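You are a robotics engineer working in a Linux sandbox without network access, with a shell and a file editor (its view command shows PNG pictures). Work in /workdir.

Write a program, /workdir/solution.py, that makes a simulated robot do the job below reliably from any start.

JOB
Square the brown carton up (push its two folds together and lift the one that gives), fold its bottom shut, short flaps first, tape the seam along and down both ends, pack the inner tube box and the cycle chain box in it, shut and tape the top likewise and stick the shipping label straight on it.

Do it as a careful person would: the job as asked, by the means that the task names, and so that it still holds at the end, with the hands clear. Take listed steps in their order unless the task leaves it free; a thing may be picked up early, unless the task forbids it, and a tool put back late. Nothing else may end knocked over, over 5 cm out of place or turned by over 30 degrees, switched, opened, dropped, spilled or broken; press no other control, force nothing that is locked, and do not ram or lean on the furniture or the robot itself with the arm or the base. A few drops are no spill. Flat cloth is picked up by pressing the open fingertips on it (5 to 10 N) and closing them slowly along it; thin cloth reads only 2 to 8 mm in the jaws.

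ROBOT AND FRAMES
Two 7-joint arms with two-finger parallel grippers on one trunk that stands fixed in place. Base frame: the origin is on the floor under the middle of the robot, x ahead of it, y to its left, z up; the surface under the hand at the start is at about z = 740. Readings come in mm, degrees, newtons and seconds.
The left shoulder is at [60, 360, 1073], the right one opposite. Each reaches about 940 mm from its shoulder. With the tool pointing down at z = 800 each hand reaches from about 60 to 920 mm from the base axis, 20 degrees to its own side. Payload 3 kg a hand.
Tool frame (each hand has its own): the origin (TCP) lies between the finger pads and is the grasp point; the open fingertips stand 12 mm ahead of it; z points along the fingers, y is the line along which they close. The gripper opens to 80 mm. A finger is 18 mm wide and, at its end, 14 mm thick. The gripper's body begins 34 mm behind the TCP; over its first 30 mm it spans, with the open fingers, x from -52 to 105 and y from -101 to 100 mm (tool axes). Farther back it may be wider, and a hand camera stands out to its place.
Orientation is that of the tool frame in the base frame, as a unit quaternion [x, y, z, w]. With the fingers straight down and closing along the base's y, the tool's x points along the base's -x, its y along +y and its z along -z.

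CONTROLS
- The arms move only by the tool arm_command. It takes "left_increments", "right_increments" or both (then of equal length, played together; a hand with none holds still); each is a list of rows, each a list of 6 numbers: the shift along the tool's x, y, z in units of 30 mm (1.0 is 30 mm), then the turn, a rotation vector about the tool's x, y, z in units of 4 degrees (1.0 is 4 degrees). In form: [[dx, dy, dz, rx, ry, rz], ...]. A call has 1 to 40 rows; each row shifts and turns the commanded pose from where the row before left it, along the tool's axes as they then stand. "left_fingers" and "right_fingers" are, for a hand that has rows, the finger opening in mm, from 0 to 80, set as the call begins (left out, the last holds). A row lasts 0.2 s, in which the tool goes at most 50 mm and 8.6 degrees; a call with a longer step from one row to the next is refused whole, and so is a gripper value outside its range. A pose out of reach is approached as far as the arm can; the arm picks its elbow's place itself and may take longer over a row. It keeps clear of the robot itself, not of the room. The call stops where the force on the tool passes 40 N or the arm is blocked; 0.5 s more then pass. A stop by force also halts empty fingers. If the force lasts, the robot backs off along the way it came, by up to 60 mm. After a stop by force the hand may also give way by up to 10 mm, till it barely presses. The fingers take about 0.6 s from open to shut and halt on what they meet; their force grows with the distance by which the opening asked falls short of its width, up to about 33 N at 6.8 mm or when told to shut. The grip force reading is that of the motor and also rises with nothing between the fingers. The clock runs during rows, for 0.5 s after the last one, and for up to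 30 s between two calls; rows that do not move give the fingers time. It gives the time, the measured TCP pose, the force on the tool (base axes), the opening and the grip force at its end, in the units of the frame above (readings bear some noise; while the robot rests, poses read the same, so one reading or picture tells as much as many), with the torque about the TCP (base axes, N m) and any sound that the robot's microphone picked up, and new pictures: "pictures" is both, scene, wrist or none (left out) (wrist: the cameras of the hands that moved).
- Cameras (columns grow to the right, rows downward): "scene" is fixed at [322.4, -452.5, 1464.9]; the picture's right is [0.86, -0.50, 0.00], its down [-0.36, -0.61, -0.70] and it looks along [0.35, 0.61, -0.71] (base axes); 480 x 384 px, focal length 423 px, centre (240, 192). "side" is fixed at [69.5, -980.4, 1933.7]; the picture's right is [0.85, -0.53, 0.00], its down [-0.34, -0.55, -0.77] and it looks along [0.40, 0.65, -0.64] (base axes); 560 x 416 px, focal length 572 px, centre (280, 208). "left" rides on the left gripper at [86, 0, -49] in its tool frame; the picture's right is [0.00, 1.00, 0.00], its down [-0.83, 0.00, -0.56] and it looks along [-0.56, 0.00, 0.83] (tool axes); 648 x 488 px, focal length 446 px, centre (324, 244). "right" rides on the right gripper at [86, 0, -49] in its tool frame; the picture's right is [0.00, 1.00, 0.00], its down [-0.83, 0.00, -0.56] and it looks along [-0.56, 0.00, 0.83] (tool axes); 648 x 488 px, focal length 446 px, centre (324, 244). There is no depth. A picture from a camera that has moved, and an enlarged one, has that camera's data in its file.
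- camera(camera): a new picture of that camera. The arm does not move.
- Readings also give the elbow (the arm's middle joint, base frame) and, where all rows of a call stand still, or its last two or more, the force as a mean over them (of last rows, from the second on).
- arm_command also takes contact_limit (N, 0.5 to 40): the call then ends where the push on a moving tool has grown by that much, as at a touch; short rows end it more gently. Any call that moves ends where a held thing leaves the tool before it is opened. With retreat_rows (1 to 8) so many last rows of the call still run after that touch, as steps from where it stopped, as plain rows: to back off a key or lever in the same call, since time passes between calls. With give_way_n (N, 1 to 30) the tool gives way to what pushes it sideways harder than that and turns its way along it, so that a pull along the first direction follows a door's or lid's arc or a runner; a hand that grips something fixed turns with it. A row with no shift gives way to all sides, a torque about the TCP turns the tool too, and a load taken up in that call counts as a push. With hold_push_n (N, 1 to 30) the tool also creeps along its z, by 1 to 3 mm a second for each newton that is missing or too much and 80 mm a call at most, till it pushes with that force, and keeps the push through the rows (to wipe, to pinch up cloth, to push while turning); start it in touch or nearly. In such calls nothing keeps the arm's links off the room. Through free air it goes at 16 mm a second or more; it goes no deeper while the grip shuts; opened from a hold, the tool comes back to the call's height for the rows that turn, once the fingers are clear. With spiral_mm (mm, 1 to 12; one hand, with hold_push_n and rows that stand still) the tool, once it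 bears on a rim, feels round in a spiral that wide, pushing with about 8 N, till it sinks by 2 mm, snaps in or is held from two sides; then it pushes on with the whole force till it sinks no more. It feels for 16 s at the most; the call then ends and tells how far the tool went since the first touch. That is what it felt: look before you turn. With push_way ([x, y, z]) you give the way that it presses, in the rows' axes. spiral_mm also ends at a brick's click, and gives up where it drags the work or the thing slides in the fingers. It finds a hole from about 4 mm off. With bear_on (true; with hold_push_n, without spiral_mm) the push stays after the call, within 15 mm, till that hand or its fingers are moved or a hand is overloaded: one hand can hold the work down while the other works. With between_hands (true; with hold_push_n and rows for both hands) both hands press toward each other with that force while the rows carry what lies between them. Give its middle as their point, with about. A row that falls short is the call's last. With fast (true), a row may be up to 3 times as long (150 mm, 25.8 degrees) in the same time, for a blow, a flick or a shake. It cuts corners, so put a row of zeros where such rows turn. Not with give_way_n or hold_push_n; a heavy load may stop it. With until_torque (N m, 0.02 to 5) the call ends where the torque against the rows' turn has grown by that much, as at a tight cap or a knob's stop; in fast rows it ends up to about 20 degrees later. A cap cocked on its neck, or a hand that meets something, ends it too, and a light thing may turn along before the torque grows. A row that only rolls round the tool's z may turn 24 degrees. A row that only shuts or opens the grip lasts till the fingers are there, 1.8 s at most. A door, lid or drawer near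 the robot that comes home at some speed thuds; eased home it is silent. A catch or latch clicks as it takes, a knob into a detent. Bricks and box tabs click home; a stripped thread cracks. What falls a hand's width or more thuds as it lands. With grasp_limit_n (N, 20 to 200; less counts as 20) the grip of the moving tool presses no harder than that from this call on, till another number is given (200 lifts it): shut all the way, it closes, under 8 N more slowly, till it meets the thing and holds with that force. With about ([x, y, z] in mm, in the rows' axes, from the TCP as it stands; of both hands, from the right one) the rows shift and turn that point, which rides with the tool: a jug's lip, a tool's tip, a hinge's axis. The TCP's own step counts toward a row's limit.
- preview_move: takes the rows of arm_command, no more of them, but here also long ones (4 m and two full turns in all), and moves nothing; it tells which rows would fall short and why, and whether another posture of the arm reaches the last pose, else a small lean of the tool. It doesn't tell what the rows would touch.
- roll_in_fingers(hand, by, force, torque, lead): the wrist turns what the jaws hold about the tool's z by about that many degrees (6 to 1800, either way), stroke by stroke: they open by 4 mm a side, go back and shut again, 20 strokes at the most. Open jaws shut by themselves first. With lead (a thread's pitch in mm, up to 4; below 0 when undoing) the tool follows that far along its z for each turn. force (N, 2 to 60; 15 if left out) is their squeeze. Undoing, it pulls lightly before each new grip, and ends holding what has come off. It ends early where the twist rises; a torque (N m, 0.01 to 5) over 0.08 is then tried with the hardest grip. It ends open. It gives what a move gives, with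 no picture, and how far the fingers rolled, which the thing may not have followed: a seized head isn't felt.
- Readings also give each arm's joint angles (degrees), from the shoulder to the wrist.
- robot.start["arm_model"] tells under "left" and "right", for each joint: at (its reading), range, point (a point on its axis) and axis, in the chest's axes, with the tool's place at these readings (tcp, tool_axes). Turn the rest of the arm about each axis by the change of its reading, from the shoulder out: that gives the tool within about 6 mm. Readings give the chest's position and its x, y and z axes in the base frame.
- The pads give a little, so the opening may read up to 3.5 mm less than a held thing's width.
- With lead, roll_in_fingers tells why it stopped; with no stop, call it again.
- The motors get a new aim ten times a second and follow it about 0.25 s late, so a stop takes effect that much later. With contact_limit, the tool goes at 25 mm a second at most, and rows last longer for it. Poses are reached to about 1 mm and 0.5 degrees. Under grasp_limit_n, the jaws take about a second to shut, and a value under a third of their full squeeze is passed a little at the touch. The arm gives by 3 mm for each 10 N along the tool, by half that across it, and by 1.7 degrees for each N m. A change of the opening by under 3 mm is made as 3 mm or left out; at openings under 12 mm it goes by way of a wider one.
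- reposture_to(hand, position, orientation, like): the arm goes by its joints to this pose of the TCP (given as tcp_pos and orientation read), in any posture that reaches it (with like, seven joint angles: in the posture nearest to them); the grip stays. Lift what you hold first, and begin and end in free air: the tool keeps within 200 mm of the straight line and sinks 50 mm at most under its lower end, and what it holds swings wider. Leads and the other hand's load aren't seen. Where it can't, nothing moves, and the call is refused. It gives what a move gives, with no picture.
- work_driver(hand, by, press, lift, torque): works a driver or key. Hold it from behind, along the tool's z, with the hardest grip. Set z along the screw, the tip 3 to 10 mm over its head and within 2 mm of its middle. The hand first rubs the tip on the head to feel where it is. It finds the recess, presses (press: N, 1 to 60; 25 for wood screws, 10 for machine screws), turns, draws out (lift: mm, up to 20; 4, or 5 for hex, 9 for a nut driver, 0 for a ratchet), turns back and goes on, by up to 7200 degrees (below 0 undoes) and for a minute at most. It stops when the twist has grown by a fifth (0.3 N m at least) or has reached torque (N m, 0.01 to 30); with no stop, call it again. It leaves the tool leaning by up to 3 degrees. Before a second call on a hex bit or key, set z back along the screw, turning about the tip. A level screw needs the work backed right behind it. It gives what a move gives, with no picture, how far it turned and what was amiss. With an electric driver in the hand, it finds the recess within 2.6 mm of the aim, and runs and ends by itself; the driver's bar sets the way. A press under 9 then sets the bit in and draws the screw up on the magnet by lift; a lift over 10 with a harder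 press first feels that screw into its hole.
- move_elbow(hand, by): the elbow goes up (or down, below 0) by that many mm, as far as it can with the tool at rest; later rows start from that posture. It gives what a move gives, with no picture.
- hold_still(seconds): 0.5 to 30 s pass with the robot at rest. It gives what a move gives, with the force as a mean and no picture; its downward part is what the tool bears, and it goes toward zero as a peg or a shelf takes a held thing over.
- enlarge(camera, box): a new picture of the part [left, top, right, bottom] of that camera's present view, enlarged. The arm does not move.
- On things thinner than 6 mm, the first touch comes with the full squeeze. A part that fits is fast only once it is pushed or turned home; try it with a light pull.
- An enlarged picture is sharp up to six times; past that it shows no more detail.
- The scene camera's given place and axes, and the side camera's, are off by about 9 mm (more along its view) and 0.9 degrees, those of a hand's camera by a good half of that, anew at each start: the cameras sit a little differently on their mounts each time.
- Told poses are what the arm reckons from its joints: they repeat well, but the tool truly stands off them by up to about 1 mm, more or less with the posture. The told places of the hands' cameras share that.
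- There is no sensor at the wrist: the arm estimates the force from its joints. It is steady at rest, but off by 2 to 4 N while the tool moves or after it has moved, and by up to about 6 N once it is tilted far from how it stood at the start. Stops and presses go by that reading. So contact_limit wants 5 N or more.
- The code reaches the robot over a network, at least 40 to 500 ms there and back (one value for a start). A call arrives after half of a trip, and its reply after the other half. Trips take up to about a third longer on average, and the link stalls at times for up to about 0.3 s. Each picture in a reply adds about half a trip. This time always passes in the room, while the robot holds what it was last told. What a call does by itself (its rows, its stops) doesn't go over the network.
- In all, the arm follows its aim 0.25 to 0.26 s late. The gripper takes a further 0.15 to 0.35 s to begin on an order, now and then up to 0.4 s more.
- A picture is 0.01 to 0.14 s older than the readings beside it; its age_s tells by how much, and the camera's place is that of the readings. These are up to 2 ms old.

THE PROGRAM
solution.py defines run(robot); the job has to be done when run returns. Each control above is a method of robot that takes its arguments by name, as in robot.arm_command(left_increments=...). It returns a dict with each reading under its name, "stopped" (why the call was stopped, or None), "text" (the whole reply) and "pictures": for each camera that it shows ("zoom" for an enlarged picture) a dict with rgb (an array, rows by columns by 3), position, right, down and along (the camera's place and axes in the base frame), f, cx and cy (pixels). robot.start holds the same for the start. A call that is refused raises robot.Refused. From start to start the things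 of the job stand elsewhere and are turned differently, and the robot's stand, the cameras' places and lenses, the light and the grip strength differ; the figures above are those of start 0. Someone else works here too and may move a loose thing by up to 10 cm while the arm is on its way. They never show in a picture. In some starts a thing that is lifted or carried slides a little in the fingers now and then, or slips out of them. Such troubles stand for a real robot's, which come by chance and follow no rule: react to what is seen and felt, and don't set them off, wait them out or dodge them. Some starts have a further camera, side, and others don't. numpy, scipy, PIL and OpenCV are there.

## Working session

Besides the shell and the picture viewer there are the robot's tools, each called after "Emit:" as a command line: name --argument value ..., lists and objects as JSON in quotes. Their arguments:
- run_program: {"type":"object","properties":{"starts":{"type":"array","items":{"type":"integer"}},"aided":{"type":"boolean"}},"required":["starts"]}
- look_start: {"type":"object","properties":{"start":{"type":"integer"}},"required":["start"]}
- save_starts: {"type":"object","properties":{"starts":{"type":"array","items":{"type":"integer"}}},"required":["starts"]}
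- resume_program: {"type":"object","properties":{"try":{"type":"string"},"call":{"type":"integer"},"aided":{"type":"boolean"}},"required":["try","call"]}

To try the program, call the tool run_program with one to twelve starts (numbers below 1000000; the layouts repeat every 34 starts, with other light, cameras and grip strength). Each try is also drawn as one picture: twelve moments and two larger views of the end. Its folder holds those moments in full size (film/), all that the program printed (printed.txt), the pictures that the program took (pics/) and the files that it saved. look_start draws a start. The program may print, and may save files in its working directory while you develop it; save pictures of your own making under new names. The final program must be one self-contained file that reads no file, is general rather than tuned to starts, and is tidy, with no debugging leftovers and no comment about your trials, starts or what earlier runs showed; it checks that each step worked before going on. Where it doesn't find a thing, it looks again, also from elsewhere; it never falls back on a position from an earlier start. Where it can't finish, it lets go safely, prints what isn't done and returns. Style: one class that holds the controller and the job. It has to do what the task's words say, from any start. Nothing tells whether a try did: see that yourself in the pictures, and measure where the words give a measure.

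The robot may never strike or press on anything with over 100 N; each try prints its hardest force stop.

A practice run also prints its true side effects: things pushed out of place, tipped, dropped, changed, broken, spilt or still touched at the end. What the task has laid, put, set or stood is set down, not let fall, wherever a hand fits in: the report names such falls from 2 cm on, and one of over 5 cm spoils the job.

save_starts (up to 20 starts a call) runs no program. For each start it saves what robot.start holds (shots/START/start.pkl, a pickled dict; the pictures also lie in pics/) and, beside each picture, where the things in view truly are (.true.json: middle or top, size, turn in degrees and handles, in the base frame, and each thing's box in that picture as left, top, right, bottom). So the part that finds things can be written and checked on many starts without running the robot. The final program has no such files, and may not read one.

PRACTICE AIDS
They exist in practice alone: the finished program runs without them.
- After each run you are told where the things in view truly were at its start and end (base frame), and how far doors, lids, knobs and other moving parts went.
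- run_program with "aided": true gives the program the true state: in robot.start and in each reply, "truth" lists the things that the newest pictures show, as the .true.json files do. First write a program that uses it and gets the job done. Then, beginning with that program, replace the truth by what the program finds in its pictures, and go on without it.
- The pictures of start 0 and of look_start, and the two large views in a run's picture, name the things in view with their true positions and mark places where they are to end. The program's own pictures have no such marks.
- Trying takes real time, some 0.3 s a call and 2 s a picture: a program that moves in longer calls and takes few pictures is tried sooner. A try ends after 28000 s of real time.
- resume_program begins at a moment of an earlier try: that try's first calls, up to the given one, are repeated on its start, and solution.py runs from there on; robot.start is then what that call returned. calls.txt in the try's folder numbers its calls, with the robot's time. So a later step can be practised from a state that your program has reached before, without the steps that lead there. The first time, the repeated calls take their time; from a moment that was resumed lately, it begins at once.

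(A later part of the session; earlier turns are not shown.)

```bash
cd /workdir && cat src/3_eyes.py
```

```text
    # ------------------------------------------------------------------ pictures

    def snap(self, hand):
        """A new picture of a hand's camera, each pixel sorted by its kind of colour."""
        self.wait(0.5)
        picture = self.robot.camera(camera=hand)["pictures"][hand]
        rgb = cv2.GaussianBlur(picture["rgb"].astype(np.float32), (0, 0), 0.8) + 4
        tint = np.log(rgb[..., ::2] / rgb[..., 1:2])
        green = (tint < -0.09).all(-1) & (rgb[..., 1] > 40)
        if green.mean() > 0.15 or hand not in self.table_colour:
            self.table_colour[hand] = np.median(rgb[green], 0) if green.any() else vec(100, 122, 100)
        table = self.table_colour[hand].astype(np.float32)
        kinds = norm(tint[..., None, :] - np.log(table[::2] / table[1]) - TINTS).argmin(-1).astype(np.uint8)
        light = rgb[..., 1] / table[1]
        kinds[(light < 0.15) | ((kinds == KINDS.index("white")) & (light < 0.9))] = KINDS.index("dark")
        view = dict(hand=hand, kinds=kinds, light=light, f=picture["f"],
                    centre=vec(picture["cx"], picture["cy"]) - 0.5,
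                    camera=frame(picture["position"], picture["along"], picture["right"]))
        in_the_way = [self.standing(OTHER[hand])]
        for side in HANDS:
            fingers = finger_balls(self.opening(side) - 5)
            in_the_way.append((carried(self.tool(side), fingers[:, :3]), fingers[:, 3] + 5))
        centres, radii = map(np.concatenate, zip(*in_the_way))
        depths = carried(inverse(view["camera"]), centres)[:, 2]
        for at, depth, radius in zip(self.project(view, centres), depths, radii):
            if depth > radius and norm(at) < 3000:
                cv2.circle(kinds, tuple(map(int, at)), int(1.2 * view["f"] * radius / depth), HIDDEN, -1)
        kinds[:3] = kinds[-3:] = kinds[:, :3] = kinds[:, -3:] = HIDDEN
        return view

    def look(self, target, reach, count=2, slants=(0, -15)):
        """Pictures of a point from well apart, taken about `reach` away."""
        views, used, waiting, busy = [], [], [], self.busy
        for hand in [hand for hand in HANDS if hand not in busy] * 3:
            if len(used) == count:
                break
            if hand in waiting:
                views += [self.snap(one) for one in waiting]
                waiting, self.busy = [], busy
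            options = [(a, slant) for a in range(0, 360, 30) for slant in slants
                       if all(abs(wrap(a - b)) > 65 - 10 * len(used) for b in used)]
            scripts = [[{hand: [place(*target[:2], a, target[2]) @ spin(Y, slant) @ lean(
                vec(86 - reach * sind(31), 0, reach * cosd(31) - 49), -X, 0)]}] for a, slant in options]
            rated = self.rate(scripts)
            scores = np.array([score for score, _ in rated])
            for i in np.argsort(self.random.rand(len(scores)) - scores)[:3]:
                if scores[i] > 1 and self.bring(rated[i][1]):
                    used.append(options[i][0])
                    waiting.append(hand)
                    self.busy = busy | set(waiting)
                    break
        self.busy = busy
        if not used and not busy:
            raise RuntimeError("the arms find no way to look there")
        return views + [self.snap(hand) for hand in waiting + [*busy]]

    def project(self, view, points, mount=None):
        local = carried(inverse(view["camera"] @ (self.mounts[view["hand"]] if mount is None else mount)), points)
        return view["f"] * local[..., :2] / np.maximum(local[..., 2:], 1) + view["centre"]

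    @staticmethod
    def pixels(image, at):
        at = np.clip(at + 0.5, 0, vec(*image.shape[1::-1]) - 1).astype(np.int32)
        return image[at[..., 1], at[..., 0]]

    def silhouette(self, view, parts):
        shape = np.zeros_like(view["kinds"])
        for part in np.clip(self.project(view, parts), -3000, 3000):
            cv2.fillConvexPoly(shape, cv2.convexHull(np.round(16 * part).astype(np.int32)), 1, shift=4)
        return shape > 0

    def match(self, views, marks, poses):
        """How well the pictures show the marks' colours (1 at best) for a thing at each pose."""
        total = np.zeros(len(poses))
        for points, colours in marks:
            cloud = carried(poses, points)
            kinds = np.array([self.pixels(view["kinds"], self.project(view, cloud)) for view in views])
            seen = (kinds != HIDDEN).sum((0, 2))
            total += worth(colours, -0.4)[kinds].sum((0, 2)) / np.maximum(seen + 0.1 * len(points), 0.7 * len(points))
        return total / len(marks)

    def search(self, views, marks, near, radius, turn):
        """The pose on the table, within so far of `near`, at which the marks match best, and how well."""
        def grid(poses, radius, step, turn, angle):
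            moves = patch((-radius, -radius, 0), (radius, radius, 0), step)
            poses = np.array([pose @ spin(Z, a) for pose in poses for a in np.arange(-turn, turn + 1, angle)])
            poses = np.repeat(poses[None], len(moves), 0)
            poses[..., :3, 3] += moves[:, None]
            return poses.reshape(-1, 4, 4)

        def best(poses, marks, count):
            scores = np.concatenate([self.match(views, marks, poses[i:i + 2000]) for i in range(0, len(poses), 2000)])
            scores -= (norm((poses - near)[:, :3, 3]) + 60 * norm((poses - near)[:, :3, 0])) / 20000
            order = np.argsort(-scores)[:count]
            return poses[order], scores[order]

        poses, points = grid([near], radius, 14, turn, 12), np.vstack([points for points, _ in marks])
        poses = poses[(poses[:, :3, 3] @ self.edge[:3] > self.edge[3]) & (self.gap(carried(
            poses, corners(points.min(0), points.max(0))[::2]), 0, (self.room["left"], self.room["back"])) > -60)]
        if not len(poses):
            return near, -1.0
        few = [(points[::len(points) // 12 + 1], colours) for points, colours in marks]
        poses, scores = best(grid(best(best(poses, few, 1500)[0], marks, 6)[0], 8, 4, 6, 3), marks, 1)
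        return poses[0], scores[0]

    def edges(self, view, parts, colours, reach):
        """Points on the outline of parts (each between two corners) for which the picture has an edge
        within `reach` pixels, where it has it, and how many points of the outline are in sight."""
        flat, pairs = np.clip(self.project(view, parts), -3000, 3000), []
        for i, part in enumerate(flat.astype(np.float32)):
            hull = cv2.convexHull(part, returnPoints=False)[:, 0]
            for a, b in zip(hull, np.roll(hull, -1)):
                count = min(int(norm(part[a] - part[b]) / 7), 60)
                pairs += [(i * len(part) + a, i * len(part) + b, (k + 0.5) / count) for k in range(count)]
        shape = self.silhouette(view, parts)
        one, two, share = np.reshape(pairs, (-1, 3)).T
        one, two, flat, parts = one.astype(int), two.astype(int), flat.reshape(-1, 2), parts.reshape(-1, 3)
        at = self.project(view, parts[one] + share[:, None] * (parts[two] - parts[one]))
        outward = unit(flat[two] - flat[one]) @ np.array([[0, -1], [1, 0]])
        kinds = self.pixels(view["kinds"], at[:, None] + np.arange(-reach - 3.5, reach + 4)[:, None] * outward[:, None])
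        in_sight = (~self.pixels(shape, at + 2 * outward) & ~self.pixels(shape, at + 5 * outward)
                    & (kinds[:, reach:reach + 8] != HIDDEN).all(1))
        drop = sliding_window_view(worth(colours, -0.7)[kinds], 8, 1) @ np.repeat([1, -1], 4) / 8
        drop -= np.abs(np.arange(-reach, reach + 1)) / (12 * reach)
        found = in_sight & (drop.max(1) > 0.6)
        seen = at + (drop.argmax(1) - reach)[:, None] * outward
        return [v[found] for v in (one, two, share[:, None], outward, seen)], in_sight.sum()

    def fit(self, views, model, colours, pose, numbers=(), play=(), calibrate=False):
        """Lay the outline that `model` gives for some numbers on the pictures' edges.

        Gives the pose, the numbers (each may stray by about its `play`) and the share of the outline
        that lies on an edge. With `calibrate` the cameras' mounts are fitted too."""
        def unpack(x):
            mounts = dict(zip(HANDS, map(frame_of, x[-12:].reshape(2, 6)))) if calibrate else self.mounts
            return pose @ place(*x[:3], 0), numbers + x[4:4 + len(play)], mounts

        def misses(x):
            at, shape, mounts = unpack(x)
            points = carried(at, model(*shape)).reshape(-1, 3)
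            return np.concatenate([
                np.sum((self.project(view, points[one] + share * (points[two] - points[one]), mounts[view["hand"]])
                        - seen) * outward, 1) + x[3] for view, ((one, two, share, outward, seen), _) in zip(views, found)])

        spread = np.r_[30, 30, 10, 0.3, play, [2, 2, 2, 0.25, 0.25, 0.25] * 2 * calibrate]
        numbers, x = np.array(numbers, float), np.zeros(len(spread))
        for reach in (16, 12, 8, 5, 4, 3):
            at, shape, self.mounts = unpack(x)
            found = [self.edges(view, carried(at, model(*shape)), colours, reach) for view in views]
            miss, step = misses(x), np.zeros(len(x))
            slopes = np.column_stack([(misses(x + d) - miss) * 100 for d in np.diag(spread) / 100])
            for scale in (reach, reach / 2, reach / 3, reach / 3):
                weighted = slopes.T / (1 + ((miss + slopes @ step) / scale) ** 2)
                step = -np.linalg.solve(weighted @ slopes + np.eye(len(x)), weighted @ miss + x / spread)
            x = x + step * spread
        at, shape, self.mounts = unpack(x)
        return at, shape, np.sum(np.abs(misses(x)) < 2.5) / max(sum(count for _, count in found), 20)

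    # ------------------------------------------------------------------ finding things

    def survey(self):
        """Look all round from above, find the room and the things, and calibrate both cameras."""
        views = []
        for height in (1180, 1260, 1120):
            self.move(right=[shift(Z * (height - self.tool("right")[2, 3])) @ self.aim["right"]])
            arm, q = self.arms["right"], self.joints("right")
            recent = [self.snap("right") for q[6] in np.linspace(arm["high"][6] - 14, arm["low"][6] + 14, 6)
                      if self.travel("right", q)]
            views += recent
            if not self.find_room(views):
                continue
            self.bench = self.tool("right")[:3, 3] * vec(1, 1, 0) + TABLE * Z
            self.at["carton"] = shift(self.bench)
            if self.find_all(views) and self.find_carton(recent, [("on its side", 2)], 400, 96) > 0.2:
                recent += self.look(self.at["carton"][:3, 3], 490, 4)
                if self.fit(recent, self.carton, CARD, self.at["carton"], calibrate=True)[2] > 0.8:
                    self.find_room(views)
                    self.find_all(recent)
                    self.find_carton(recent, [("on its side", 2)], 14, 0)
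                    self.bench = self.at["carton"][:3, 3]
                    return
                self.park("left")
                self.bring(self.rate([[{"right": [lean(self.bench + 440 * Z, -X, 0)]}]])[0][1] or {})
        missing = [name for name in LOOKS if name not in self.at]
        raise RuntimeError("the survey does not find the " + ", ".join(missing or ["flat carton"]))

    def find_room(self, views):
        """The table's front edge, and walls along its left and far edges."""
        ground = patch((0, -900, TABLE), (1500, 900, TABLE), 4).reshape(376, -1, 3)
        kinds = np.array([self.pixels(view["kinds"], self.project(view, ground)) for view in views])
        green = (kinds == KINDS.index("table")).any(0).astype(np.uint8)
        _, blobs, sizes, _ = cv2.connectedComponentsWithStats(cv2.morphologyEx(green, cv2.MORPH_OPEN, np.ones((7, 7))))
        top = ground[np.isin(blobs, 1 + np.flatnonzero(sizes[1:, cv2.CC_STAT_AREA] > 1000))]
        if len(top) < 5000:
            return False
        yaws = np.arange(-70, 70, 0.25)
        depths = [np.ptp(np.percentile(top[::3] @ vec(cosd(a), sind(a), 0), (0.2, 99.8))) for a in yaws]
        ahead, left = spin(Z, yaws[np.argmin(depths)])[:3, :2].T
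        self.edge = np.r_[ahead, np.percentile(top @ ahead, 0.2) - 2]
        self.room["back"] = np.r_[-ahead, -np.percentile(top @ ahead, 99.8)][None]
        self.room["left"] = np.r_[-left, -np.percentile(top @ left, 99.8)][None]
        return True

    def find_all(self, views):
        near = frame(self.bench, Z, self.edge[:3])
        found = [self.find(name, views, near, 560) for name in LOOKS if name != "leaflet"]
        if self.find("leaflet", views, near @ shift(280 * X), 300, 36):
            sheet = block(self.at["leaflet"] @ spin(Y, 35), (-3, -215, 0), (300, 215, 325))
            self.room["leaflet"] = np.vstack([sheet[[1, 3, 4]], [[0, 0, 1, TABLE + 270]]])
        return all(found)

    def find(self, name, views, near, radius, turn=180):
        found = []
        for looks in GOODS.get(name, [self.looks[name]]):
            pose, score = self.search(views, looks["marks"], near, radius, turn)
            if score > 0.45:
                fitted, _, share = self.fit(views, lambda: looks["outline"], looks["colours"], pose)
                found.append((share + score / 2 - 0.1 * len(found), looks, fitted if share > 0.45 else pose))
        if found:
            _, self.looks[name], pose = max(found, key=lambda entry: entry[0])
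            self.mark(name, pose)
        return bool(found)

    def mark(self, name, pose):
        self.at[name] = pose
        self.things[name] = [block(pose, low, high) for low, high in self.looks[name]["boxes"]]

    def see(self, name):
        """Find a thing anew, at first from close by and then over more and more of the table."""
        for reach, radius in ((340, 120), (480, 220), (560, 560)):
            if self.find(name, self.look(carried(self.at[name], 40 * Z), reach), self.at[name], radius):
                return self.at[name]
        if not self.find(name, self.look(self.bench, 560, 4, (-15,)), self.at[name], 560):
            raise RuntimeError("the %s is not found" % name)
        return self.at[name]

    def carton(self):
        return carton_parts(self.attitude, self.under, self.shear, *self.flaps)

    def expect(self, pose, **state):
        """Take note of how the carton rests."""
        vars(self).update(state)
        self.at["carton"] = pose
        points = self.carton().reshape(-1, 3)
        self.things["carton"] = [block(pose, points.min(0), points.max(0))]

    def find_carton(self, views, guesses, radius, turn):
        """Take the guess (attitude, shear) that explains the pictures best; gives how well it fits."""
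        def cover(pose, numbers):
            parts = carried(pose, model(*numbers))
            return sum(worth(CARD, -1)[view["kinds"][self.silhouette(view, parts)]].sum() for view in views)

        results = []
        for attitude, shear in guesses:
            model = functools.partial(carton_parts, attitude, self.under)
            numbers, loose = np.r_[shear, self.flaps], attitude == "standing" and not self.taped
            play = np.r_[np.clip(shear / 15, 0.5, 5), np.full(4, 3.0 if loose else 0.5)]
            pose = self.search(views, [(scatter(model(*numbers), 30), CARD)], self.at["carton"], radius, turn)[0]
            pose, numbers, share = self.fit(views, model, CARD, pose, numbers, play)
            if loose:
                for i in range(1, 5):
                    tries = np.tile(numbers, (9, 1))
                    tries[1:, i] = np.arange(-15, 91, 15)
                    numbers = max(tries, key=lambda t: cover(pose, t) - 12 * abs(t[i] - numbers[i]))
                pose, numbers, share = self.fit(views, model, CARD, pose, numbers, play)
            results.append((cover(pose, numbers), share, attitude, pose, numbers))
        _, share, attitude, pose, numbers = max(results, key=lambda result: result[0])
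        if attitude in ("standing", "on its head") and abs(wrap(heading(pose) - 40)) > 90:
            pose, numbers = pose @ spin(Z, 180), numbers[[0, 2, 1, 4, 3]]
        if numbers[0] < 15 and self.slot_light(views, pose @ spin(Z, 180)) < self.slot_light(views, pose):
            pose = pose @ spin(Z, 180)
        self.expect(pose, attitude=attitude, shear=numbers[0], flaps=numbers[1:])
        return share

    def slot_light(self, views, pose):
        """How bright it is where the flat carton's upper layer would have its slots."""
        along = np.r_[np.arange(-110, -50, 6), np.arange(56, 116, 6)]
        points = carried(pose, np.array([[(x, y, 11) for x in np.arange(-44, -26, 1.5)] for y in along]))
        darkest = []
        for view in views:
            at = self.project(view, points)
            seen = (self.pixels(view["kinds"], at) != HIDDEN).all(1)
            light = self.pixels(view["light"], at)[seen]
            darkest += list(light.min(1) / light.max(1))
        return np.mean(darkest or [1])

    def see_carton(self):
        """Look at the carton, first for the way it should rest now and then for any other."""
        expected = dict(pose=self.at["carton"], attitude=self.attitude, shear=self.shear, flaps=self.flaps)
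        others = [(attitude, 90) for attitude in ATTITUDES if self.under or attitude != "on its head"]
        if not self.under:
            others += [("on its side", shear) for shear in (2, 25, 45, 68)]
        for reach in (490, 540, 600):
            views = self.look(carried(self.at["carton"], self.carton().mean((0, 1))), reach)
            self.follow_others(views)
            for guesses, radius, turn, enough in (([(self.attitude, self.shear)], 112, 36, 0.75),
                                                  (others, reach / 2, 180, 0.65)):
                if self.find_carton(views, guesses, radius, turn) > enough:
                    return views
                self.expect(**expected)
        raise RuntimeError("the carton is not made out")

    def follow_others(self, views):
        """Look for things that the pictures show to have left their places."""
        for name in self.things.keys() - {"carton"}:
            if self.match(views, self.looks[name]["marks"], self.at[name][None])[0] < -0.2:
                self.find(name, views, self.at[name], 126)

    def in_place(self, name, hands):
        """Whether a thing is still where it was seen, judged from where the hands hover."""
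        pose, looks = self.at[name], self.looks.get(name)
        parts, colours = (looks["outline"], looks["colours"]) if looks else (self.carton(), CARD)
        found = [self.edges(self.snap(hand), carried(pose, parts), colours, 10) for hand in hands]
        on_edge, in_sight = np.sum([(len(points[0]), count) for points, count in found], 0)
        if on_edge > 0.55 * (in_sight - 10) or distance(pose, self.doubted) < 8:
            return True
        self.doubted = pose
        return False
```

```bash
cd /workdir && cat src/4_script.py
```

```text
    # ------------------------------------------------------------------ scripts
    # The flat carton's frame lies on the table at the fold that stays down, with x toward the
    # fold that gives. The standing carton's frame lies on the table under its middle, with y
    # along its seam; its rim frame is the same at the height of the short flaps' creases.

    def sliding(self, way, spots, slant):
        """Press fingers on spots along the flat carton's middle and take it along."""
        def hand_at(hand, pose, up):
            at = carried(pose, vec(spots[hand], 0, up + np.interp(spots[hand], [0, 150], [9, 12.4])))
            if len(spots) == 1:
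                return frame(at + 12.6 * Z, -Z, -pose[:3, 1] * np.sign(pose[0, 1]))
            if not slant:
                return frame(at + 12.6 * Z, -Z, pose[:3, 0] * (spots[hand] - spots[OTHER[hand]]))
            return shift(2 * Z) @ by_tip(lean(at, (at - self.arms[hand]["points"][0]) * vec(1, 1, 0), slant))

        def press(poses, up, **how):
            return dict(how, **{hand: [hand_at(hand, pose, up) for pose in poses] for hand in spots})

        return [press(way[:1], 110, fingers=dict.fromkeys(spots, 80 if len(spots) == 1 else 0)),
                press(way[:1], 14, step=20), press(way[:1], -6, step=4), press(way[1:], -6, step=10, turn=3),
                press(way[-1:], 110, step=15)]

    @staticmethod
    def squaring():
        """Push the folds together, lift the one that gives and bend the tube well past square."""
        def pair(angle):
            squeeze = np.interp(angle, [8, 20, 35, 50, 70], [11, 6, 2, 1, 3])
            open_by, tipped = min(angle, 98), max(0, angle - 98)
            fold = vec(FLAT - 150 * cosd(open_by) - 220 * cosd(tipped), 0, 14.5 + 220 * sind(tipped))
            pusher = spin(Y, -max(0, open_by - 80)) @ frame(np.zeros(3), -Z, -X)
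            if angle <= 51:
                at = fold + X * (squeeze - 9.5)
            else:
                at = (fold + X * (70 * cosd(open_by) + squeeze) + Z * (70 * (sind(open_by) - sind(51)) + 45)
                      - carried(pusher, vec(-52, 0, -45)))
            up = Z * np.interp(angle, [50, 70], [0, 3])
            lifter = vec(FLAT + 9.5 + 2 * sind(open_by) - squeeze, 0, 14.5 + 146 * sind(open_by))
            return shift(at + up) @ pusher, frame(lifter + up, -Z, X)

        def both(angles, **how):
            return dict(zip(HANDS, zip(*map(pair, angles))), step=8, **how)

        left, right = pair(0)
        last_left, last_right = pair(85)
        return [
            dict(left=[shift(vec(-21, 0, h)) @ left for h in (110, 25)], fingers=dict(left=40, right=40),
                 right=[shift(vec(21, 0, h)) @ right for h in (110, 25)], step=15),
            dict(left=[shift(-21 * X) @ left, left], right=[shift(21 * X) @ right, right], step=5),
            both([3, 6, 9, 12, 16, 20]),
            both(range(25, 140, 5), rest=25),
            both(range(130, 80, -5)),
            dict(left=[shift(vec(-40, 0, 20)) @ last_left, shift(vec(-60, 0, 220)) @ last_left], step=15,
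                 right=[shift(50 * X) @ last_right, shift(vec(50, 0, 130)) @ last_right])]

    @staticmethod
    def swing(start, end, pivot, outline, lift):
        """Poses of a carton on its way from one rest to another, its outline `lift` over the table."""
        poses = [shift(lift * Z) @ start]
        for part in np.linspace(0, 1, 10)[1:]:
            pose = between(start @ shift(pivot), end @ shift(pivot), part) @ shift(-pivot)
            poses.append(shift(Z * (TABLE + lift - carried(pose, outline)[:, 2].min())) @ pose)
        return poses

    def standing_up(self, hand, lying, standing, grasp, outline):
        """Pinch a long flap of the carton, swing it upright and set it down."""
        way = self.swing(lying, standing, grasp[:3, 3], outline, 60)
        back = grasp @ shift(-60 * Z)
        return [
            {hand: [lying @ back], "fingers": {hand: 60}},
            {hand: [lying @ grasp], "step": 10},
            {"fingers": {hand: 0}, "rest": 5, "holds": hand},
            {hand: [pose @ grasp for pose in way] + [shift(30 * Z) @ standing @ grasp], "step": 20, "turn": 4},
            {hand: [shift(-4 * Z) @ standing @ grasp], "step": 5, "touch": 8},
            {"fingers": {hand: 40}, "rest": 4},
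            {hand: [standing @ back], "step": 15}]

    @staticmethod
    def short_flaps():
        """Push both short flaps in with spread fingers and hold them bent past flat."""
        def both(*points, **how):
            return dict(how, **{hand: [by_tip(lean(vec(0, side * (112 - inward), up), -side * Y, 62))
                                       for inward, up in points] for hand, side in zip(HANDS, (1, -1))})

        return [both((-35, 115), fingers=dict(left=60, right=60)), both((-35, 50), step=15),
                both((-8, 50), (4, 50), (16, 48), (25, 40), (25, 0), (24, -12), step=6, rest=40),
                both((24, 30), (0, 60), (-35, 120), step=15)]

    @staticmethod
    def long_flaps(folder, first, angles=(0, 0)):
        """One hand rolls each long flap over by its end; the other keeps down what is folded."""
        helper, end = OTHER[folder], Y if folder == "left" else -Y
        one, two = (int(angle) for angle in angles[::int(first[0])])

        def pinch(side, angle, back=0):
            flap = Z * cosd(angle) - side * sind(angle)
            at = side * 77 + end * 97 + flap * 61 + Z * (4 - min(2, angle / 5))
            return frame(at, -end * sind(70) - flap * cosd(70), flap) @ shift(-back * Z)

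        def holding(up, away=0):
            return frame(-first * 47 - end * away + Z * (4 + up), -Z, -first)

        def pressing(angle, up=0, away=0):
            at = -end * (88 + away) + first * (77 - 45 * sind(angle)) + Z * (45 * cosd(angle) + 6 + up)
            return by_tip(lean(at, end, 60))

        def straddling(up, aside=0, away=0):
            return by_tip(lean(end * (88 + away) - first * aside + Z * (4 + up), -end, 55))

        def roll(side, start, stop):
            return [pinch(side, a) for a in np.linspace(start, stop, abs(stop - start) // 4 + 1)]

        return [
            {helper: [holding(130), holding(60)], folder: [pinch(first, one, 55)], "step": 20,
             "fingers": {helper: 80, folder: 40}},
            {helper: [holding(-3)], folder: [pinch(first, one)], "step": 8},
            {"fingers": {folder: 0}, "rest": 4, "holds": folder},
            {folder: roll(first, one, 40), "step": 6},
            {helper: [holding(120), holding(150, 100)], "step": 20},
            {folder: roll(first, 40, 68), "step": 6},
            {helper: [pressing(68, 90, 20), pressing(68, 25)], "fingers": {helper: 0}},
            {helper: [pressing(68, 4)], "step": 6},
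            {"fingers": {folder: 10}, "rest": 3},
            {folder: [pinch(first, 68, 50)], "step": 12},
            {helper: [pressing(80), pressing(90), pressing(90, -6)], "step": 10},
            {folder: [pinch(-first, two, 55), pinch(-first, two, 40)], "fingers": {folder: 40}},
            {folder: [pinch(-first, two)], "step": 8},
            {"fingers": {folder: 0}, "rest": 4, "holds": folder},
            {folder: roll(-first, two, 68), "step": 6, "rest": 20},
            {folder: roll(-first, 68, 40), "step": 6},
            {"fingers": {folder: 20}, "rest": 3},
            {folder: [pinch(-first, 40, 55)], "step": 12},
            {folder: [straddling(100, 10, 40), straddling(70, 10)], "fingers": {folder: 70}},
            {folder: [straddling(45, 10), straddling(25, 5), straddling(8), straddling(-3)], "step": 6},
            {helper: [pressing(90, 110, 30)], "step": 20, "rest": 30},
            {folder: [straddling(50), straddling(110, 0, 30)], "step": 10}]

    @staticmethod
    def squeezing(way, grips, outward, width):
        """Take the carton between both hands, carry it through the poses `way` and let go.

        `grips` tells each hand's pose where it touches and `outward` the left hand's way off
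        the carton, both in the carton's frame."""
        def both(poses, out, up=0, **how):
            return dict(how, **{hand: [shift(up * Z) @ pose @ shift(side * out * outward) @ grips[hand]
                                       for pose in poses] for hand, side in zip(HANDS, (1, -1))})

        clear = 18 + 14 * (abs(outward[1]) > 0.1)
        return [both(way[:1], clear, 100, fingers=dict(left=width, right=width)), both(way[:1], clear, step=15),
                both(way[:1], 0, step=4), both(way[:1], 0, rest=6, squeeze=SQUEEZE),
                both(way[1:-1], 0, step=12, turn=4, squeeze=SQUEEZE), both(way[-1:], 0, step=4, squeeze=SQUEEZE),
                both(way[-1:], clear + 6, step=5, fingers=dict.fromkeys(HANDS, width + 8)),
                both(way[-1:], clear + 6, 100, step=15)]

    def turning(self, start, end, rim, corner, slant):
        """Take two opposite corners of the carton between the fingers and put it down turned."""
        outward = unit(corner)
        at = corner * vec(76, 111, 0) - outward * 9.5
        grips = {hand: frame(side * at + (rim - 4) * Z, -Z, side * outward) for hand, side in zip(HANDS, (1, -1))}
        grips["left"] = shift(-slant / 3 * Z) @ grips["left"] @ spin(X, -slant)
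        way = [shift(12 * Z) @ between(start, end, part) for part in np.linspace(0, 1, 7)]
        return self.squeezing([start, *way, end], grips, unit(at), 36)

    def laying_down(self, start, spot, roll):
        """Lift the upturned carton by its long walls and lay it on an end wall, around `spot`."""
        end = spot @ shift(vec(0, 85, 111)) @ spin(X, 90)
        middle = vec(0, 8, 120)
        grips = {hand: spin(X, roll, middle) @ lean(middle + side * 91.5 * X, -side * X, 80)
                 for hand, side in zip(HANDS, (1, -1))}
        way = self.swing(start, end, middle, corners((-77, -112, 0), (77, 112, 169)), 15)
        return spot @ shift(-35.5 * Y), self.squeezing([start, *way, end], grips, X, 50)

    @staticmethod
    def gun_at(along, up, tilt):
        """The gun with its roller's centre there over the seam and its handle tilted back."""
        return shift(vec(0, along, up)) @ spin(X, tilt) @ frame(np.zeros(3), -X, -Z) @ shift(-ROLLER)

    def taping(self, hold_at, slant, tilt=20):
        """Roll tape up the first end, along the seam and down the other, in the top's frame."""
        def gun(*points, **how):
            return dict(how, right=[self.gun_at(*point) @ GUN_GRASP for point in points])

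        def holder(*heights, **how):
            return dict(how, left=[lean(vec(0, hold_at, h), Y, -slant) @ shift(-12.6 * Z) for h in heights])

        def steadier(*heights, **how):
            return dict(how, left=[lean(vec(55 + max(0, h - 20), hold_at / 4, h), -X, 30) @ shift(-12 * Z) for h in heights])

        return [
            dict(holder(130, 65, fingers=dict(left=70)), **gun((-165, 90, tilt))),
            holder(-8, step=6, push=20),
            gun((-150, -42, tilt), step=15),
            gun((-120, -42, tilt), step=4, push=8),
            gun((-120, -8, tilt), step=4),
            gun((-127, 0, tilt), (-125, 22, tilt), (-104, 24, 10), step=6, rips=2),
            gun((-104, 10, 10), step=4, push=10),
            gun((-70, 10, 10), step=5),
            dict(left=holder(90)["left"] + steadier(190)["left"], step=25),
            gun((-20, 10, -10), (40, 10, -30), (100, 10, -45), step=7),
            steadier(20, step=20),
            steadier(-6, step=5, push=24),
            gun((108, 20, -47), (135, 18, -52), (135, -10, -52), step=6, rips=8),
            gun((116, -10, -52), step=4, push=6),
            gun((116, -45, -52), step=4),
            gun((116, -45, -35), step=4, turn=2, rips=2),
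            dict(gun((150, -45, -35), (150, 90, -35), step=12), **steadier(20, 130))]

    @staticmethod
    def packing(hand, grasp, release, width):
        """Take a box by its long sides, carry it over the flaps and let it go as low as the hand gets."""
        over = [shift(Z * (release[2, 3] + 105 - pose[2, 3])) @ pose for pose in (grasp, release)]
        return [
            {hand: [shift(110 * Z) @ grasp], "fingers": {hand: width + 18}},
            {hand: [grasp], "step": 10},
            {"fingers": {hand: 0}, "rest": 7, "grip": 20, "holds": hand},
            {hand: over, "step": 20, "holds": hand},
            {hand: [release], "step": 10, "holds": hand},
            {"fingers": {hand: width + 10}, "rest": 4, "grip": 200},
            {hand: over[1:], "step": 20}]

    @staticmethod
    def dragging(hand, start, end):
        """Press the fingers on a box's top and draw it along the table."""
        def at(pose, up, **how):
            return dict(how, **{hand: [pose @ lean(Z * (12.6 + up), X, 0)]})

        return [at(start, 110, fingers={hand: 12}), at(start, 14, step=15), at(start, -3, step=4, push=9),
                at(end, -3, step=6), at(end, 110, step=15)]

    @staticmethod
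    def peeling(hand, grip):
        """Pinch the end of the label that stands out of the feeder and draw it off, in its frame."""
        def go(*moves, **how):
            return dict(how, **{hand: [lean(vec(0, -55 - back, 78 + up), Y, 53) @ grip for back, up in moves]})

        return [go((30, 70), fingers={hand: 44}), go((30, 0), step=10), go((0, 0), step=5),
                dict(fingers={hand: 0}, rest=6), go((45, 6), (70, 40), step=6), go((70, 190), step=12)]

    @staticmethod
    def labelling(hand, grip):
        """Lay the hanging label down from its free end and draw the fingers off it, in its frame to be."""
        def go(*points, **how):
            return dict(how, **{hand: [lean(vec(0, 57 - back, 75 + up), Y, angle) @ grip for back, up, angle in points]})

        arc = [(108 * cosd(a) - (48 - a) / 20, 108 * sind(a), np.interp(a, [36, 48], [45, 50]))
               for a in (48, 42, 36, 30, 24, 19, 14.5)]
        return [go((72, 170, 53), step=12, turn=3), go((72, 90, 53), step=10), go(*arc, step=4),
                dict(fingers={hand: 16}, rest=5), go((125, 28, 45), step=4), go((160, 42, 45), step=6),
                go((170, 120, 45), step=15)]

    @staticmethod
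    def pressing_label(hand, way, slant):
        """Press the label down with spread fingers, stretch by stretch, in its frame."""
        def at(along, up):
            return lean(vec(0, along, 75 + up), way, slant) @ shift(-(12.6 + abs(slant) / 8) * Z)

        script = [{hand: [at(46, 110)], "fingers": {hand: 30}}]
        for along in (46, 23, 0, -23, -46):
            script += [{hand: [at(along, 14)], "step": 15}, {hand: [at(along, -5)], "step": 5, "push": 11},
                       {hand: [at(along, 14)], "step": 10}]
        return script + [{hand: [at(-46, 110)], "step": 20}]
```

```bash
cd /workdir && cat src/5_job.py src/9_tail.py
```

```text
    # ------------------------------------------------------------------ choosing where to work

    def spots(self, yaws, half, support, spacing=40):
        """Poses within reach at which a rectangle is clear of other things and its support on the table."""
        poses = np.array([place(x, y, yaw) for x in np.arange(250, 800, spacing)
                          for y in np.arange(-500, 450, spacing) for yaw in yaws])
        short = 1 - self.inside_edge(poses, support)
        poses[:, :3, 3] += np.outer(np.where(short < spacing, np.maximum(short, 0), 0), self.edge[:3])
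        reach = np.max([norm(poses[:, :2, 3] - arm["points"][0, :2]) for arm in self.arms.values()], 0)
        near = norm(poses[:, :3, 3] - self.bench) < 240
        poses = poses[near & (reach < 880) & (self.inside_edge(poses, support) > 0)]
        return poses[self.clearance(poses, half) > 12]

    def inside_edge(self, poses, half):
        return (carried(poses, outline_points(half)) @ self.edge[:3] - self.edge[3]).min(-1)

    def clearance(self, poses, half):
        return self.gap(carried(poses, outline_points(half) + 20 * Z), 0, self.solids(("table", "carton")))

    def best_spots(self, spots, tests, costs=0.0, keep=(24, 10, 6)):
        """The spots at which one of each test's scripts can be played best, the best first, and their scores."""
        scores, costs = np.full(len(spots), 20.0), costs + np.zeros(len(spots))
        if not len(spots):
            raise RuntimeError("there is no room on the table")
        for test, count in zip(tests, keep):
            scripts = [test(spot) for spot in spots]
            rated = iter(self.rate([script for options in scripts for script in options], ("carton",)))
            scores = np.minimum(scores, [max((next(rated)[0] for _ in options), default=-99) for options in scripts])
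            order = np.argsort(costs - scores + 100 * (scores < 0))[:count]
            spots, scores, costs = spots[order], scores[order], costs[order]
        good = scores >= min(scores[0], max(scores[0] - 6, 2))
        return spots[good], scores[good]

    def far_left(self, spots):
        return np.maximum(0, norm(spots[:, :2, 3] - self.arms["left"]["points"][0, :2]) - 720) / 8

    def rim(self):
        return UPRIGHT if self.under else UPTURNED

    def closing_spots(self):
        raised, later = shift(self.rim() * Z), self.taping_spots()[:3]
        return self.best_spots(self.spots((-15, 0, 15, 30), (90, 125), (85, 120)), [
            lambda spot: [placed(spot @ raised, self.short_flaps())],
            lambda spot: [placed(spot @ raised, self.long_flaps(*v)) for v in FOLDS],
            lambda spot: [script for _, script in self.turns(spot, later, self.rim())]], keep=(30, 16, 6))[0]

    def taping_spots(self):
        raised = shift((self.rim() + 6) * Z)
        spots = self.spots((55, 70, 85, 100, 115), (90, 125), (85, 120))
        self.load["right"] = GUN_BALLS
        spots, scores = self.best_spots(spots, [
            lambda spot: [[step for step in placed(spot @ raised, self.taping(*HOLDS[0])) if "left" not in step]],
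            lambda spot: [placed(spot @ raised, self.taping(*hold)) for hold in HOLDS]],
            self.far_left(spots), keep=(40, 10))
        self.load["right"] = NO_BALLS
        return spots if self.under else self.laying_spots(spots, -scores)

    def laying_spots(self, spots, costs=0.0):
        return self.best_spots(spots, [lambda spot: [
            script for end in self.ends_near(spot)[:6] for _, script in self.lay_downs(spot, end)]], costs)[0]

    def ends_near(self, start):
        spots = self.spots((70, 90, 110), (90, 100), (85, 92), 40)
        return spots[np.argsort([distance(spot, start) for spot in spots])]

    def lay_downs(self, start, spot):
        return [self.laying_down(start, spot, roll) for roll in (-60, -45, -30)]

    def stand_ups(self, pose, attitude, shear, flaps, spots):
        """Ways to take the open carton by a long flap and stand it on one of the spots."""
        parts, lying = carried(pose, carton_parts(attitude, self.under, shear, *flaps)), pose @ ATTITUDES[attitude]
        lying[:3, 3] = parts[:4].mean((0, 1)) - lying[:3, 2] * (self.rim() - 42)
        parts, options = carried(inverse(lying), parts), []
        for spot, hand, flap, way, slant, turn in itertools.product(spots, HANDS, parts[4:6], (Y, -Y), (0, 22), (0, 180)):
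            grasp, standing = lean(flap.mean(0) + 25 * Z, way, slant), spot @ spin(Z, turn)
            if (lying[:3, :3] @ grasp[:3, 2])[2] < 0.1 and np.trace(lying[:3, :3].T @ standing[:3, :3]) > -0.5:
                options.append((standing, self.standing_up(hand, lying, standing, grasp, parts.reshape(-1, 3))))
        return options

    def turns(self, start, spots, rim):
        return [(spot, self.turning(start, spot @ spin(Z, turn), rim, vec(side, 1, 0), slant))
                for spot in spots for turn, side, slant in ((0, 1, 0), (180, -1, 0), (0, 1, 20))]

    def playable(self, scripts, load=NO_BALLS):
        self.load["right"] = load
        rated = self.rate(scripts, ("carton",))
        self.load["right"] = NO_BALLS
        return max(score for score, _ in rated) > 0

    # ------------------------------------------------------------------ the job

    def slide_flat(self, start, goals):
        """One stroke that slides the flat carton toward one of the goals, around other things."""
        to_middle, half, inward, strokes = shift(FLAT / 2 * X), (FLAT / 2, 121), self.edge[:3], {}
        for goal, share, back, aside in itertools.product(goals, (1, 0.6, 0.3), (0, 50, 100), (0, -40, 40)):
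            bulge = aside * np.cross(Z, inward) - back * inward
            way = np.array([shift(bulge * sind(180 * t)) @ between(start, goal, t)
                            for t in np.linspace(0, share, 9)])
            clear = self.clearance(way, half)
            cost = (20 * (1 - share) + distance(start, goal) / 60 + norm(bulge) / 40
                    + max(0, min(clear[0], 8) - clear.min()))
            if self.inside_edge(way, (0, 0)).min() > 45:
                strokes.setdefault(share, []).append((cost, way @ inverse(to_middle)))
        options = []
        for cost, way in (s for group in strokes.values() for s in sorted(group, key=lambda s: s[0])[:8]):
            for near, far in ((35, 335), (35, 250), (120, 335)):
                if min(self.inside_edge(way @ shift(x * X), (0, 0)).min() for x in (near, far)) > 20:
                    options += [(cost - (far - near) / 40, list(way), dict(zip(hands, (near, far))), slant)
                                for hands in (HANDS, HANDS[::-1]) for slant in (0, 30)]
        for goal, hand in itertools.product(goals, HANDS):
            way = np.array([shift(t * (goal - start)[:3, 3]) @ start for t in (0, 0.5, 1)])
            clear = self.clearance(way, half)
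            options.append((max(0, min(clear[0], 8) - clear.min()) + distance(start, goal) / 60
                            + 30 * abs(wrap(heading(goal) - heading(start))) * 3 / distance(start, goal),
                            list(way @ inverse(to_middle)), {hand: 220}, 0))
        costs, ways, spots, slants = zip(*options)
        chosen = self.work("slide the carton", "carton", list(map(self.sliding, ways, spots, slants)), np.array(costs))
        self.expect(ways[chosen][-1] @ to_middle)

    def square_up(self):
        """Square the carton where it lies, or else slide it toward a place with room for that."""
        middle = self.at["carton"] @ shift((FLAT / 2 - 110 - 75 * cosd(self.shear)) * X)
        to_fold, to_squared = shift(-FLAT / 2 * X), shift((264 - FLAT / 2) * X)
        later = self.closing_spots()[:2]
        tests = [lambda spot: [placed(spot @ to_fold, self.squaring())],
                 lambda spot: [script for _, script in self.stand_ups(spot @ to_squared, self.attitude, 80, self.flaps, later)]]
        score = self.best_spots(middle[None], tests)[1][0] if self.inside_edge(middle, (FLAT / 2 + 10, 52)) > 0 else -99
        if self.shear < 15 and score < 9 - self.tries:
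            goals = self.spots(np.arange(-160, -55, 12), (FLAT / 2 + 15, 121), (FLAT / 2 + 15, 58), 24)
            goals, scores = self.best_spots(goals, tests, [distance(goal, middle) / 60 for goal in goals], (30, 4))
            if score < scores[0] - 3:
                return self.slide_flat(middle, goals)
        self.work("square the carton", "carton", [placed(middle @ to_fold, self.squaring())])
        self.expect(middle @ to_squared, shear=80)

    def stand_up(self):
        options = self.stand_ups(self.at["carton"], self.attitude, self.shear, self.flaps, self.closing_spots()[:5])
        self.carry("stand the carton up", options, "standing")

    def carry(self, what, options, attitude):
        ends, scripts = zip(*options)
        self.expect(ends[self.work(what, "carton", scripts)], attitude=attitude)

    def fold_short_flaps(self):
        script = placed(self.at["carton"] @ shift(self.rim() * Z), self.short_flaps())
        if not self.playable([script]):
            return self.stand_up()
        self.work("fold the short flaps", "carton", [script])
        self.shear, self.flaps = 90, np.r_[self.flaps[:2], 69, 69]

    def fold_long_flaps(self):
        scripts = [placed(self.at["carton"] @ shift(self.rim() * Z), self.long_flaps(hand, first, self.flaps[:2]))
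                   for hand, first in FOLDS if first[0] * (self.flaps[0] - self.flaps[1]) > -15]
        if not self.playable(scripts):
            return self.stand_up()
        self.work("fold the long flaps", "carton", scripts)
        self.shear, self.flaps = 90, vec(53, 53, 80, 80)

    def tape(self):
        """Tape the seam, or else first turn the carton so that the gun can run along it."""
        top = self.at["carton"] @ shift((self.rim() + 6) * Z)
        scripts = [placed(top, self.taping(*hold, tilt)) for hold in HOLDS for tilt in (20, 10, 30)]
        if not self.playable(scripts, GUN_BALLS):
            return self.carry("turn the carton", self.turns(self.at["carton"], self.taping_spots(), self.rim()), "standing")
        self.take_gun()
        try:
            self.rips = 0
            self.work("tape the seam", "carton", scripts, 0.2 * np.arange(len(scripts)), ("left",))
            self.flaps, self.taped = np.full(4, 90.0), True
        finally:
            if self.holds("right"):
                self.put_gun_down()

    def take_gun(self):
        grasp = self.see("tape gun") @ GUN_GRASP
        self.work("take the tape gun", "tape gun", [[
            dict(right=[shift(110 * Z) @ grasp], fingers=dict(right=60)), dict(right=[grasp], step=12),
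            dict(fingers=dict(right=0), rest=5, holds="right")]])
        if self.gun_place is None:
            self.gun_place = self.at["tape gun"]
        self.load["right"] = GUN_BALLS
        del self.things["tape gun"]
        self.play([dict(right=[shift(200 * Z) @ grasp], step=20, holds="right")])

    def put_gun_down(self):
        grasp = self.gun_place @ GUN_GRASP
        self.at["tape gun"] = self.gun_place
        script = [dict(right=[shift(h * Z) @ grasp for h in (200, 20)], step=20, holds="right"),
                  dict(right=[grasp], step=4), dict(fingers=dict(right=50), rest=4),
                  dict(right=[shift(120 * Z) @ grasp], step=20)]
        self.prepare("put the tape gun back", [script], ignore=("table",))
        self.play(script)
        self.load["right"] = NO_BALLS
        self.mark("tape gun", self.gun_place)
        if self.in_place("tape gun", ["right"]):
            self.gun_place = None

    def return_gun(self):
        """Bring a gun that got out of the hand back to its place."""
        if not self.holds("right"):
            if distance(self.see("tape gun"), self.gun_place) < 30:
                self.gun_place = None
                return
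            self.take_gun()
        self.put_gun_down()

    def turn_over(self):
        """Lay the carton, its bottom taped, on an end wall, from where it can be stood upright."""
        if not self.under:
            self.attitude, self.under, self.flaps, self.taped = "on its head", 90, np.zeros(4), False
        start, later = self.at["carton"], self.closing_spots()[:3]
        ends, scores = self.best_spots(self.ends_near(start)[:70], [
            lambda end: [script for _, script in self.lay_downs(start, end)],
            lambda end: [script for _, script in self.stand_ups(
                self.lay_downs(start, end)[0][0], "on its end", 90, self.flaps, later)]], keep=(30, 4))
        if scores[0] > -1:
            return self.carry("lay the carton down", [o for end in ends for o in self.lay_downs(start, end)], "on its end")
        spots = self.laying_spots(self.spots((75, 100), (90, 125), (85, 120), 50))
        self.carry("shift the carton", self.turns(start, spots[:8], UPTURNED), "on its head")

    def packings(self, name, box):
        """Ways to take a box from the pose `box` into the carton's free half, each with its cost."""
        _, width, height = self.looks[name]["size"]
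        carton, options = self.at["carton"], []
        taken = [carried(inverse(carton), self.at[other][:3, 3])[1] for other in GOODS if other not in self.to_pack]
        for hand, turn, along, slant, half, side in itertools.product(
                HANDS, (0, 180), (0, -22, 22), (0, -20), (0, 180), [-np.copysign(1, taken[0])] if taken else (1, -1)):
            grasp = spin(Z, turn) @ lean(vec(along, 0, height - 4), X, slant)
            release = carton @ shift(vec(0, 37 * side, 138 - height)) @ spin(Z, half) @ grasp
            if self.clear_of_carton(box @ grasp):
                options.append((abs(along) / 8 - slant / 4, self.packing(hand, box @ grasp, release, width)))
        return options

    def clear_of_carton(self, tool):
        return self.gap(carried(tool, HAND_BALLS[:, :3]), HAND_BALLS[:, 3], self.things["carton"]) > 5

    def pack(self):
        """Put the next box into the carton, or else first drag it to where a hand can take it."""
        name = self.to_pack[0]
        if self.tries > 1 and self.seen_inside(name):
            return
        options = self.packings(name, self.see(name))
        if max([score for score, _ in self.rate([script for _, script in options], (name, "carton"))] + [-99]) < 0.5:
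            return self.drag(name)
        costs, scripts = zip(*options)
        self.work("pack the " + name, name, scripts, np.array(costs))
        if not self.seen_inside(name):
            raise RuntimeError("the %s is not seen in the carton" % name)

    def seen_inside(self, name):
        """Look into the carton, and tick the box off if it is there."""
        carton, marks = self.at["carton"] @ shift(7 * Z), self.looks[name]["marks"][:1]
        pose, score = self.search(self.look(carried(carton, 60 * Z), 420, 1, (30, 24)), marks, carton, 70, 96)
        if score > 0 and (np.abs(carried(inverse(carton), pose[:3, 3])) < (60, 95, 1)).all():
            self.at[name] = pose
            del self.things[name]
            self.to_pack.remove(name)
        return name not in self.to_pack

    def drag(self, name):
        box, (length, width, height) = self.at[name], self.looks[name]["size"]
        half, others = (length / 2, width / 2), self.solids(("table", name))
        ways = np.array([[shift(part * reach * vec(cosd(a), sind(a), 0)) @ box for part in (0, 0.3, 0.6, 1)]
                         for a in range(0, 360, 30) for reach in (50, 90, 130)])
        gaps = self.gap(carried(ways, outline_points(half) + 20 * Z), 0, others)
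        goals = ways[(gaps.min(1) > np.minimum(gaps[:, 0], 6) - 3) & (self.inside_edge(ways[:, -1], half) > 0), -1]
        del self.things[name]
        try:
            goals = self.best_spots(goals, [lambda goal: [script for _, script in self.packings(name, goal)]],
                                    [distance(goal, box) / 20 for goal in goals], (4,))[0]
        finally:
            self.mark(name, box)
        tops = [shift(height * Z) @ spin(Z, a) for a in range(0, 360, 30)]
        options = [(goal, self.dragging(hand, box @ top, goal @ top)) for goal in goals for hand in HANDS
                   for top in tops if self.clear_of_carton(box @ top @ lean(0 * Z, X, 0))]
        goals, scripts = zip(*options)
        self.mark(name, goals[self.work("drag the " + name, name, scripts)])

    @staticmethod
    def label_spots(carton):
        """Where the label's frame may come to lie: along either half of the top, either way round."""
        return [carton @ spin(Z, turn) @ shift(vec(side, -20, UPRIGHT + 6 - 75))
                for turn in (0, 180) for side in (-33, 33)]

    def label_options(self, label, grips, carton):
        return [(hand, grip, placed(label, self.peeling(hand, grip)) + placed(spot, self.labelling(hand, grip)))
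                for hand, grip in grips for spot in self.label_spots(carton)]

    def take_label(self):
        """Pinch the label off its feeder, or else first move the carton to where it can be laid on."""
        label, carton = self.see("label"), self.at["carton"]
        grips = [(hand, spin(Z, roll) @ spin(Y, aside))
                 for aside in range(-60, 61, 15) for hand in HANDS for roll in (90, -90)]
        rated = self.rate([placed(label, self.peeling(*grip)) for grip in grips])
        grips = [grips[i] for i in np.argsort([-score for score, _ in rated])[:14]]
        hands, grasps, scripts = zip(*self.label_options(label, grips, carton))
        if max(score for score, _ in self.rate(scripts)) < 4 - 2 * self.tries:
            spots = self.best_spots(self.spots(range(30, 151, 20), (90, 125), (85, 120), 70), [
                lambda spot: [script for _, script in self.turns(carton, [spot], UPRIGHT)],
                lambda spot: [script for *_, script in self.label_options(label, grips[:6], spot)]], keep=(70, 4))[0]
            return self.carry("turn the carton", self.turns(carton, spots, UPRIGHT), "standing")
        chosen = self.prepare("take the label", scripts, np.array([6 * (1 - grasp[2, 2]) for grasp in grasps]))
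        if not self.in_place("label", [hands[chosen]]):
            raise RuntimeError("the label is not where it was")
        self.play(scripts[chosen][:4])
        self.busy, self.label_grip = {hands[chosen]}, grasps[chosen]
        self.play(scripts[chosen][4:6])

    def stick_label(self):
        """Lay the label on the carton and let go of it, the other hand keeping it down if it gets there."""
        hand, = self.busy
        spots = self.label_spots(self.at["carton"])
        scripts = [placed(spot, self.labelling(hand, self.label_grip)) for spot in spots]
        direct = [[{hand: [self.aim[hand]]}] + script for script in scripts]
        try:
            chosen = self.prepare("carry the label over", direct)
        except RuntimeError:
            self.busy = set()
            chosen = self.prepare("bring the label over", scripts)
        finally:
            self.busy = {hand}
        self.play(scripts[chosen][:1])
        if not self.in_place("carton", [hand]):
            raise RuntimeError("the carton is not where it was")
        self.play(scripts[chosen][1:3])
        self.label_spot = spots[chosen]
        try:
            holding = [script[:3] for script in self.pressings([OTHER[hand]])]
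            holding = holding[self.prepare("hold the label down", holding)]
            self.play(holding)
        except RuntimeError:
            holding = []
        self.busy = set()
        self.play(scripts[chosen][3:] + [dict(step, step=20) for step in holding[:1]])

    def pressings(self, hands):
        return [placed(self.label_spot, self.pressing_label(hand, way, slant)) for hand in hands
                for way, slant in ((Y, 0), (-Y, 0), (Y, -25), (-Y, 25))]

    def press_label(self):
        """Find the label on the carton, press it down all along and see that it lies straight."""
        self.find_label()
        scripts = self.pressings(HANDS)
        self.play(scripts[self.prepare("press the label down", scripts)])
        self.find_label()
        self.labelled = True
        if abs(wrap(heading(self.label_spot) - heading(self.at["carton"]), 180)) > 8:
            raise RuntimeError("the label is not straight")

    def find_label(self):
        looks, near, self.label_spot = LOOKS["label"], self.label_spot, None
        views = self.look(carried(near, 75 * Z), 400)
        pose, score = self.search(views, looks["marks"][:1], near, 112, 36)
        if score < 0.6:
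            raise RuntimeError("the label is not seen on the carton")
        self.label_spot = self.fit(views, lambda: looks["outline"], looks["colours"], pose)[0]

    def work(self, what, thing, scripts, costs=0.0, eyes=HANDS):
        """Play the best of some scripts on a thing, if that is still in its place; gives its number."""
        chosen = self.prepare(what, scripts, costs, (thing, "carton"))
        if not self.in_place(thing, [hand for hand in eyes if hand in scripts[chosen][0]]):
            raise RuntimeError("the %s is not where it was" % thing)
        self.play(scripts[chosen])
        return chosen

    def next_step(self):
        """What the job needs next, by how the carton was last seen."""
        side = "top" if self.under else "bottom"
        if self.gun_place is not None:
            return "putting the tape gun back", self.return_gun
        if self.attitude == "on its head" or (self.taped and not self.under):
            return "turning the carton over", self.turn_over
        if self.attitude != "standing":
            if abs(self.shear - 90) > 40:
                return "squaring the carton", self.square_up
            return "standing the carton up, %s uppermost" % side, self.stand_up
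        if self.under and self.to_pack:
            return "packing the " + self.to_pack[0], self.pack
        if min(self.flaps[2:]) < 40 and max(self.flaps[:2]) < 30:
            return "folding the %s's short flaps" % side, self.fold_short_flaps
        if min(self.flaps[:2]) < 30:
            return "folding the %s's long flaps" % side, self.fold_long_flaps
        if not self.taped:
            return "taping the " + side, self.tape
        if self.label_spot is None:
            return ("sticking the label on", self.stick_label) if self.busy else ("taking the label", self.take_label)
        return None if self.labelled else ("pressing the label down", self.press_label)

    def run(self):
        tried, what = collections.Counter(), "finding the things"
        try:
            self.survey()
            while self.next_step():
                what, step = self.next_step()
                self.tries = tried[what] = tried[what] + 1
                if self.tries > 6:
                    raise RuntimeError("it failed again and again")
                try:
                    step()
                except (RuntimeError, self.robot.Refused) as trouble:
                    print("While %s, %s; looking again." % (what, trouble))
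                if self.label_spot is None and self.load["right"] is NO_BALLS:
                    self.see_carton()
            print("The job is done.")
        except (RuntimeError, self.robot.Refused) as trouble:
            print("Not done: %s and what follows it (%s)." % (what, trouble))

def run(robot):
    CartonPacker(robot).run()
```

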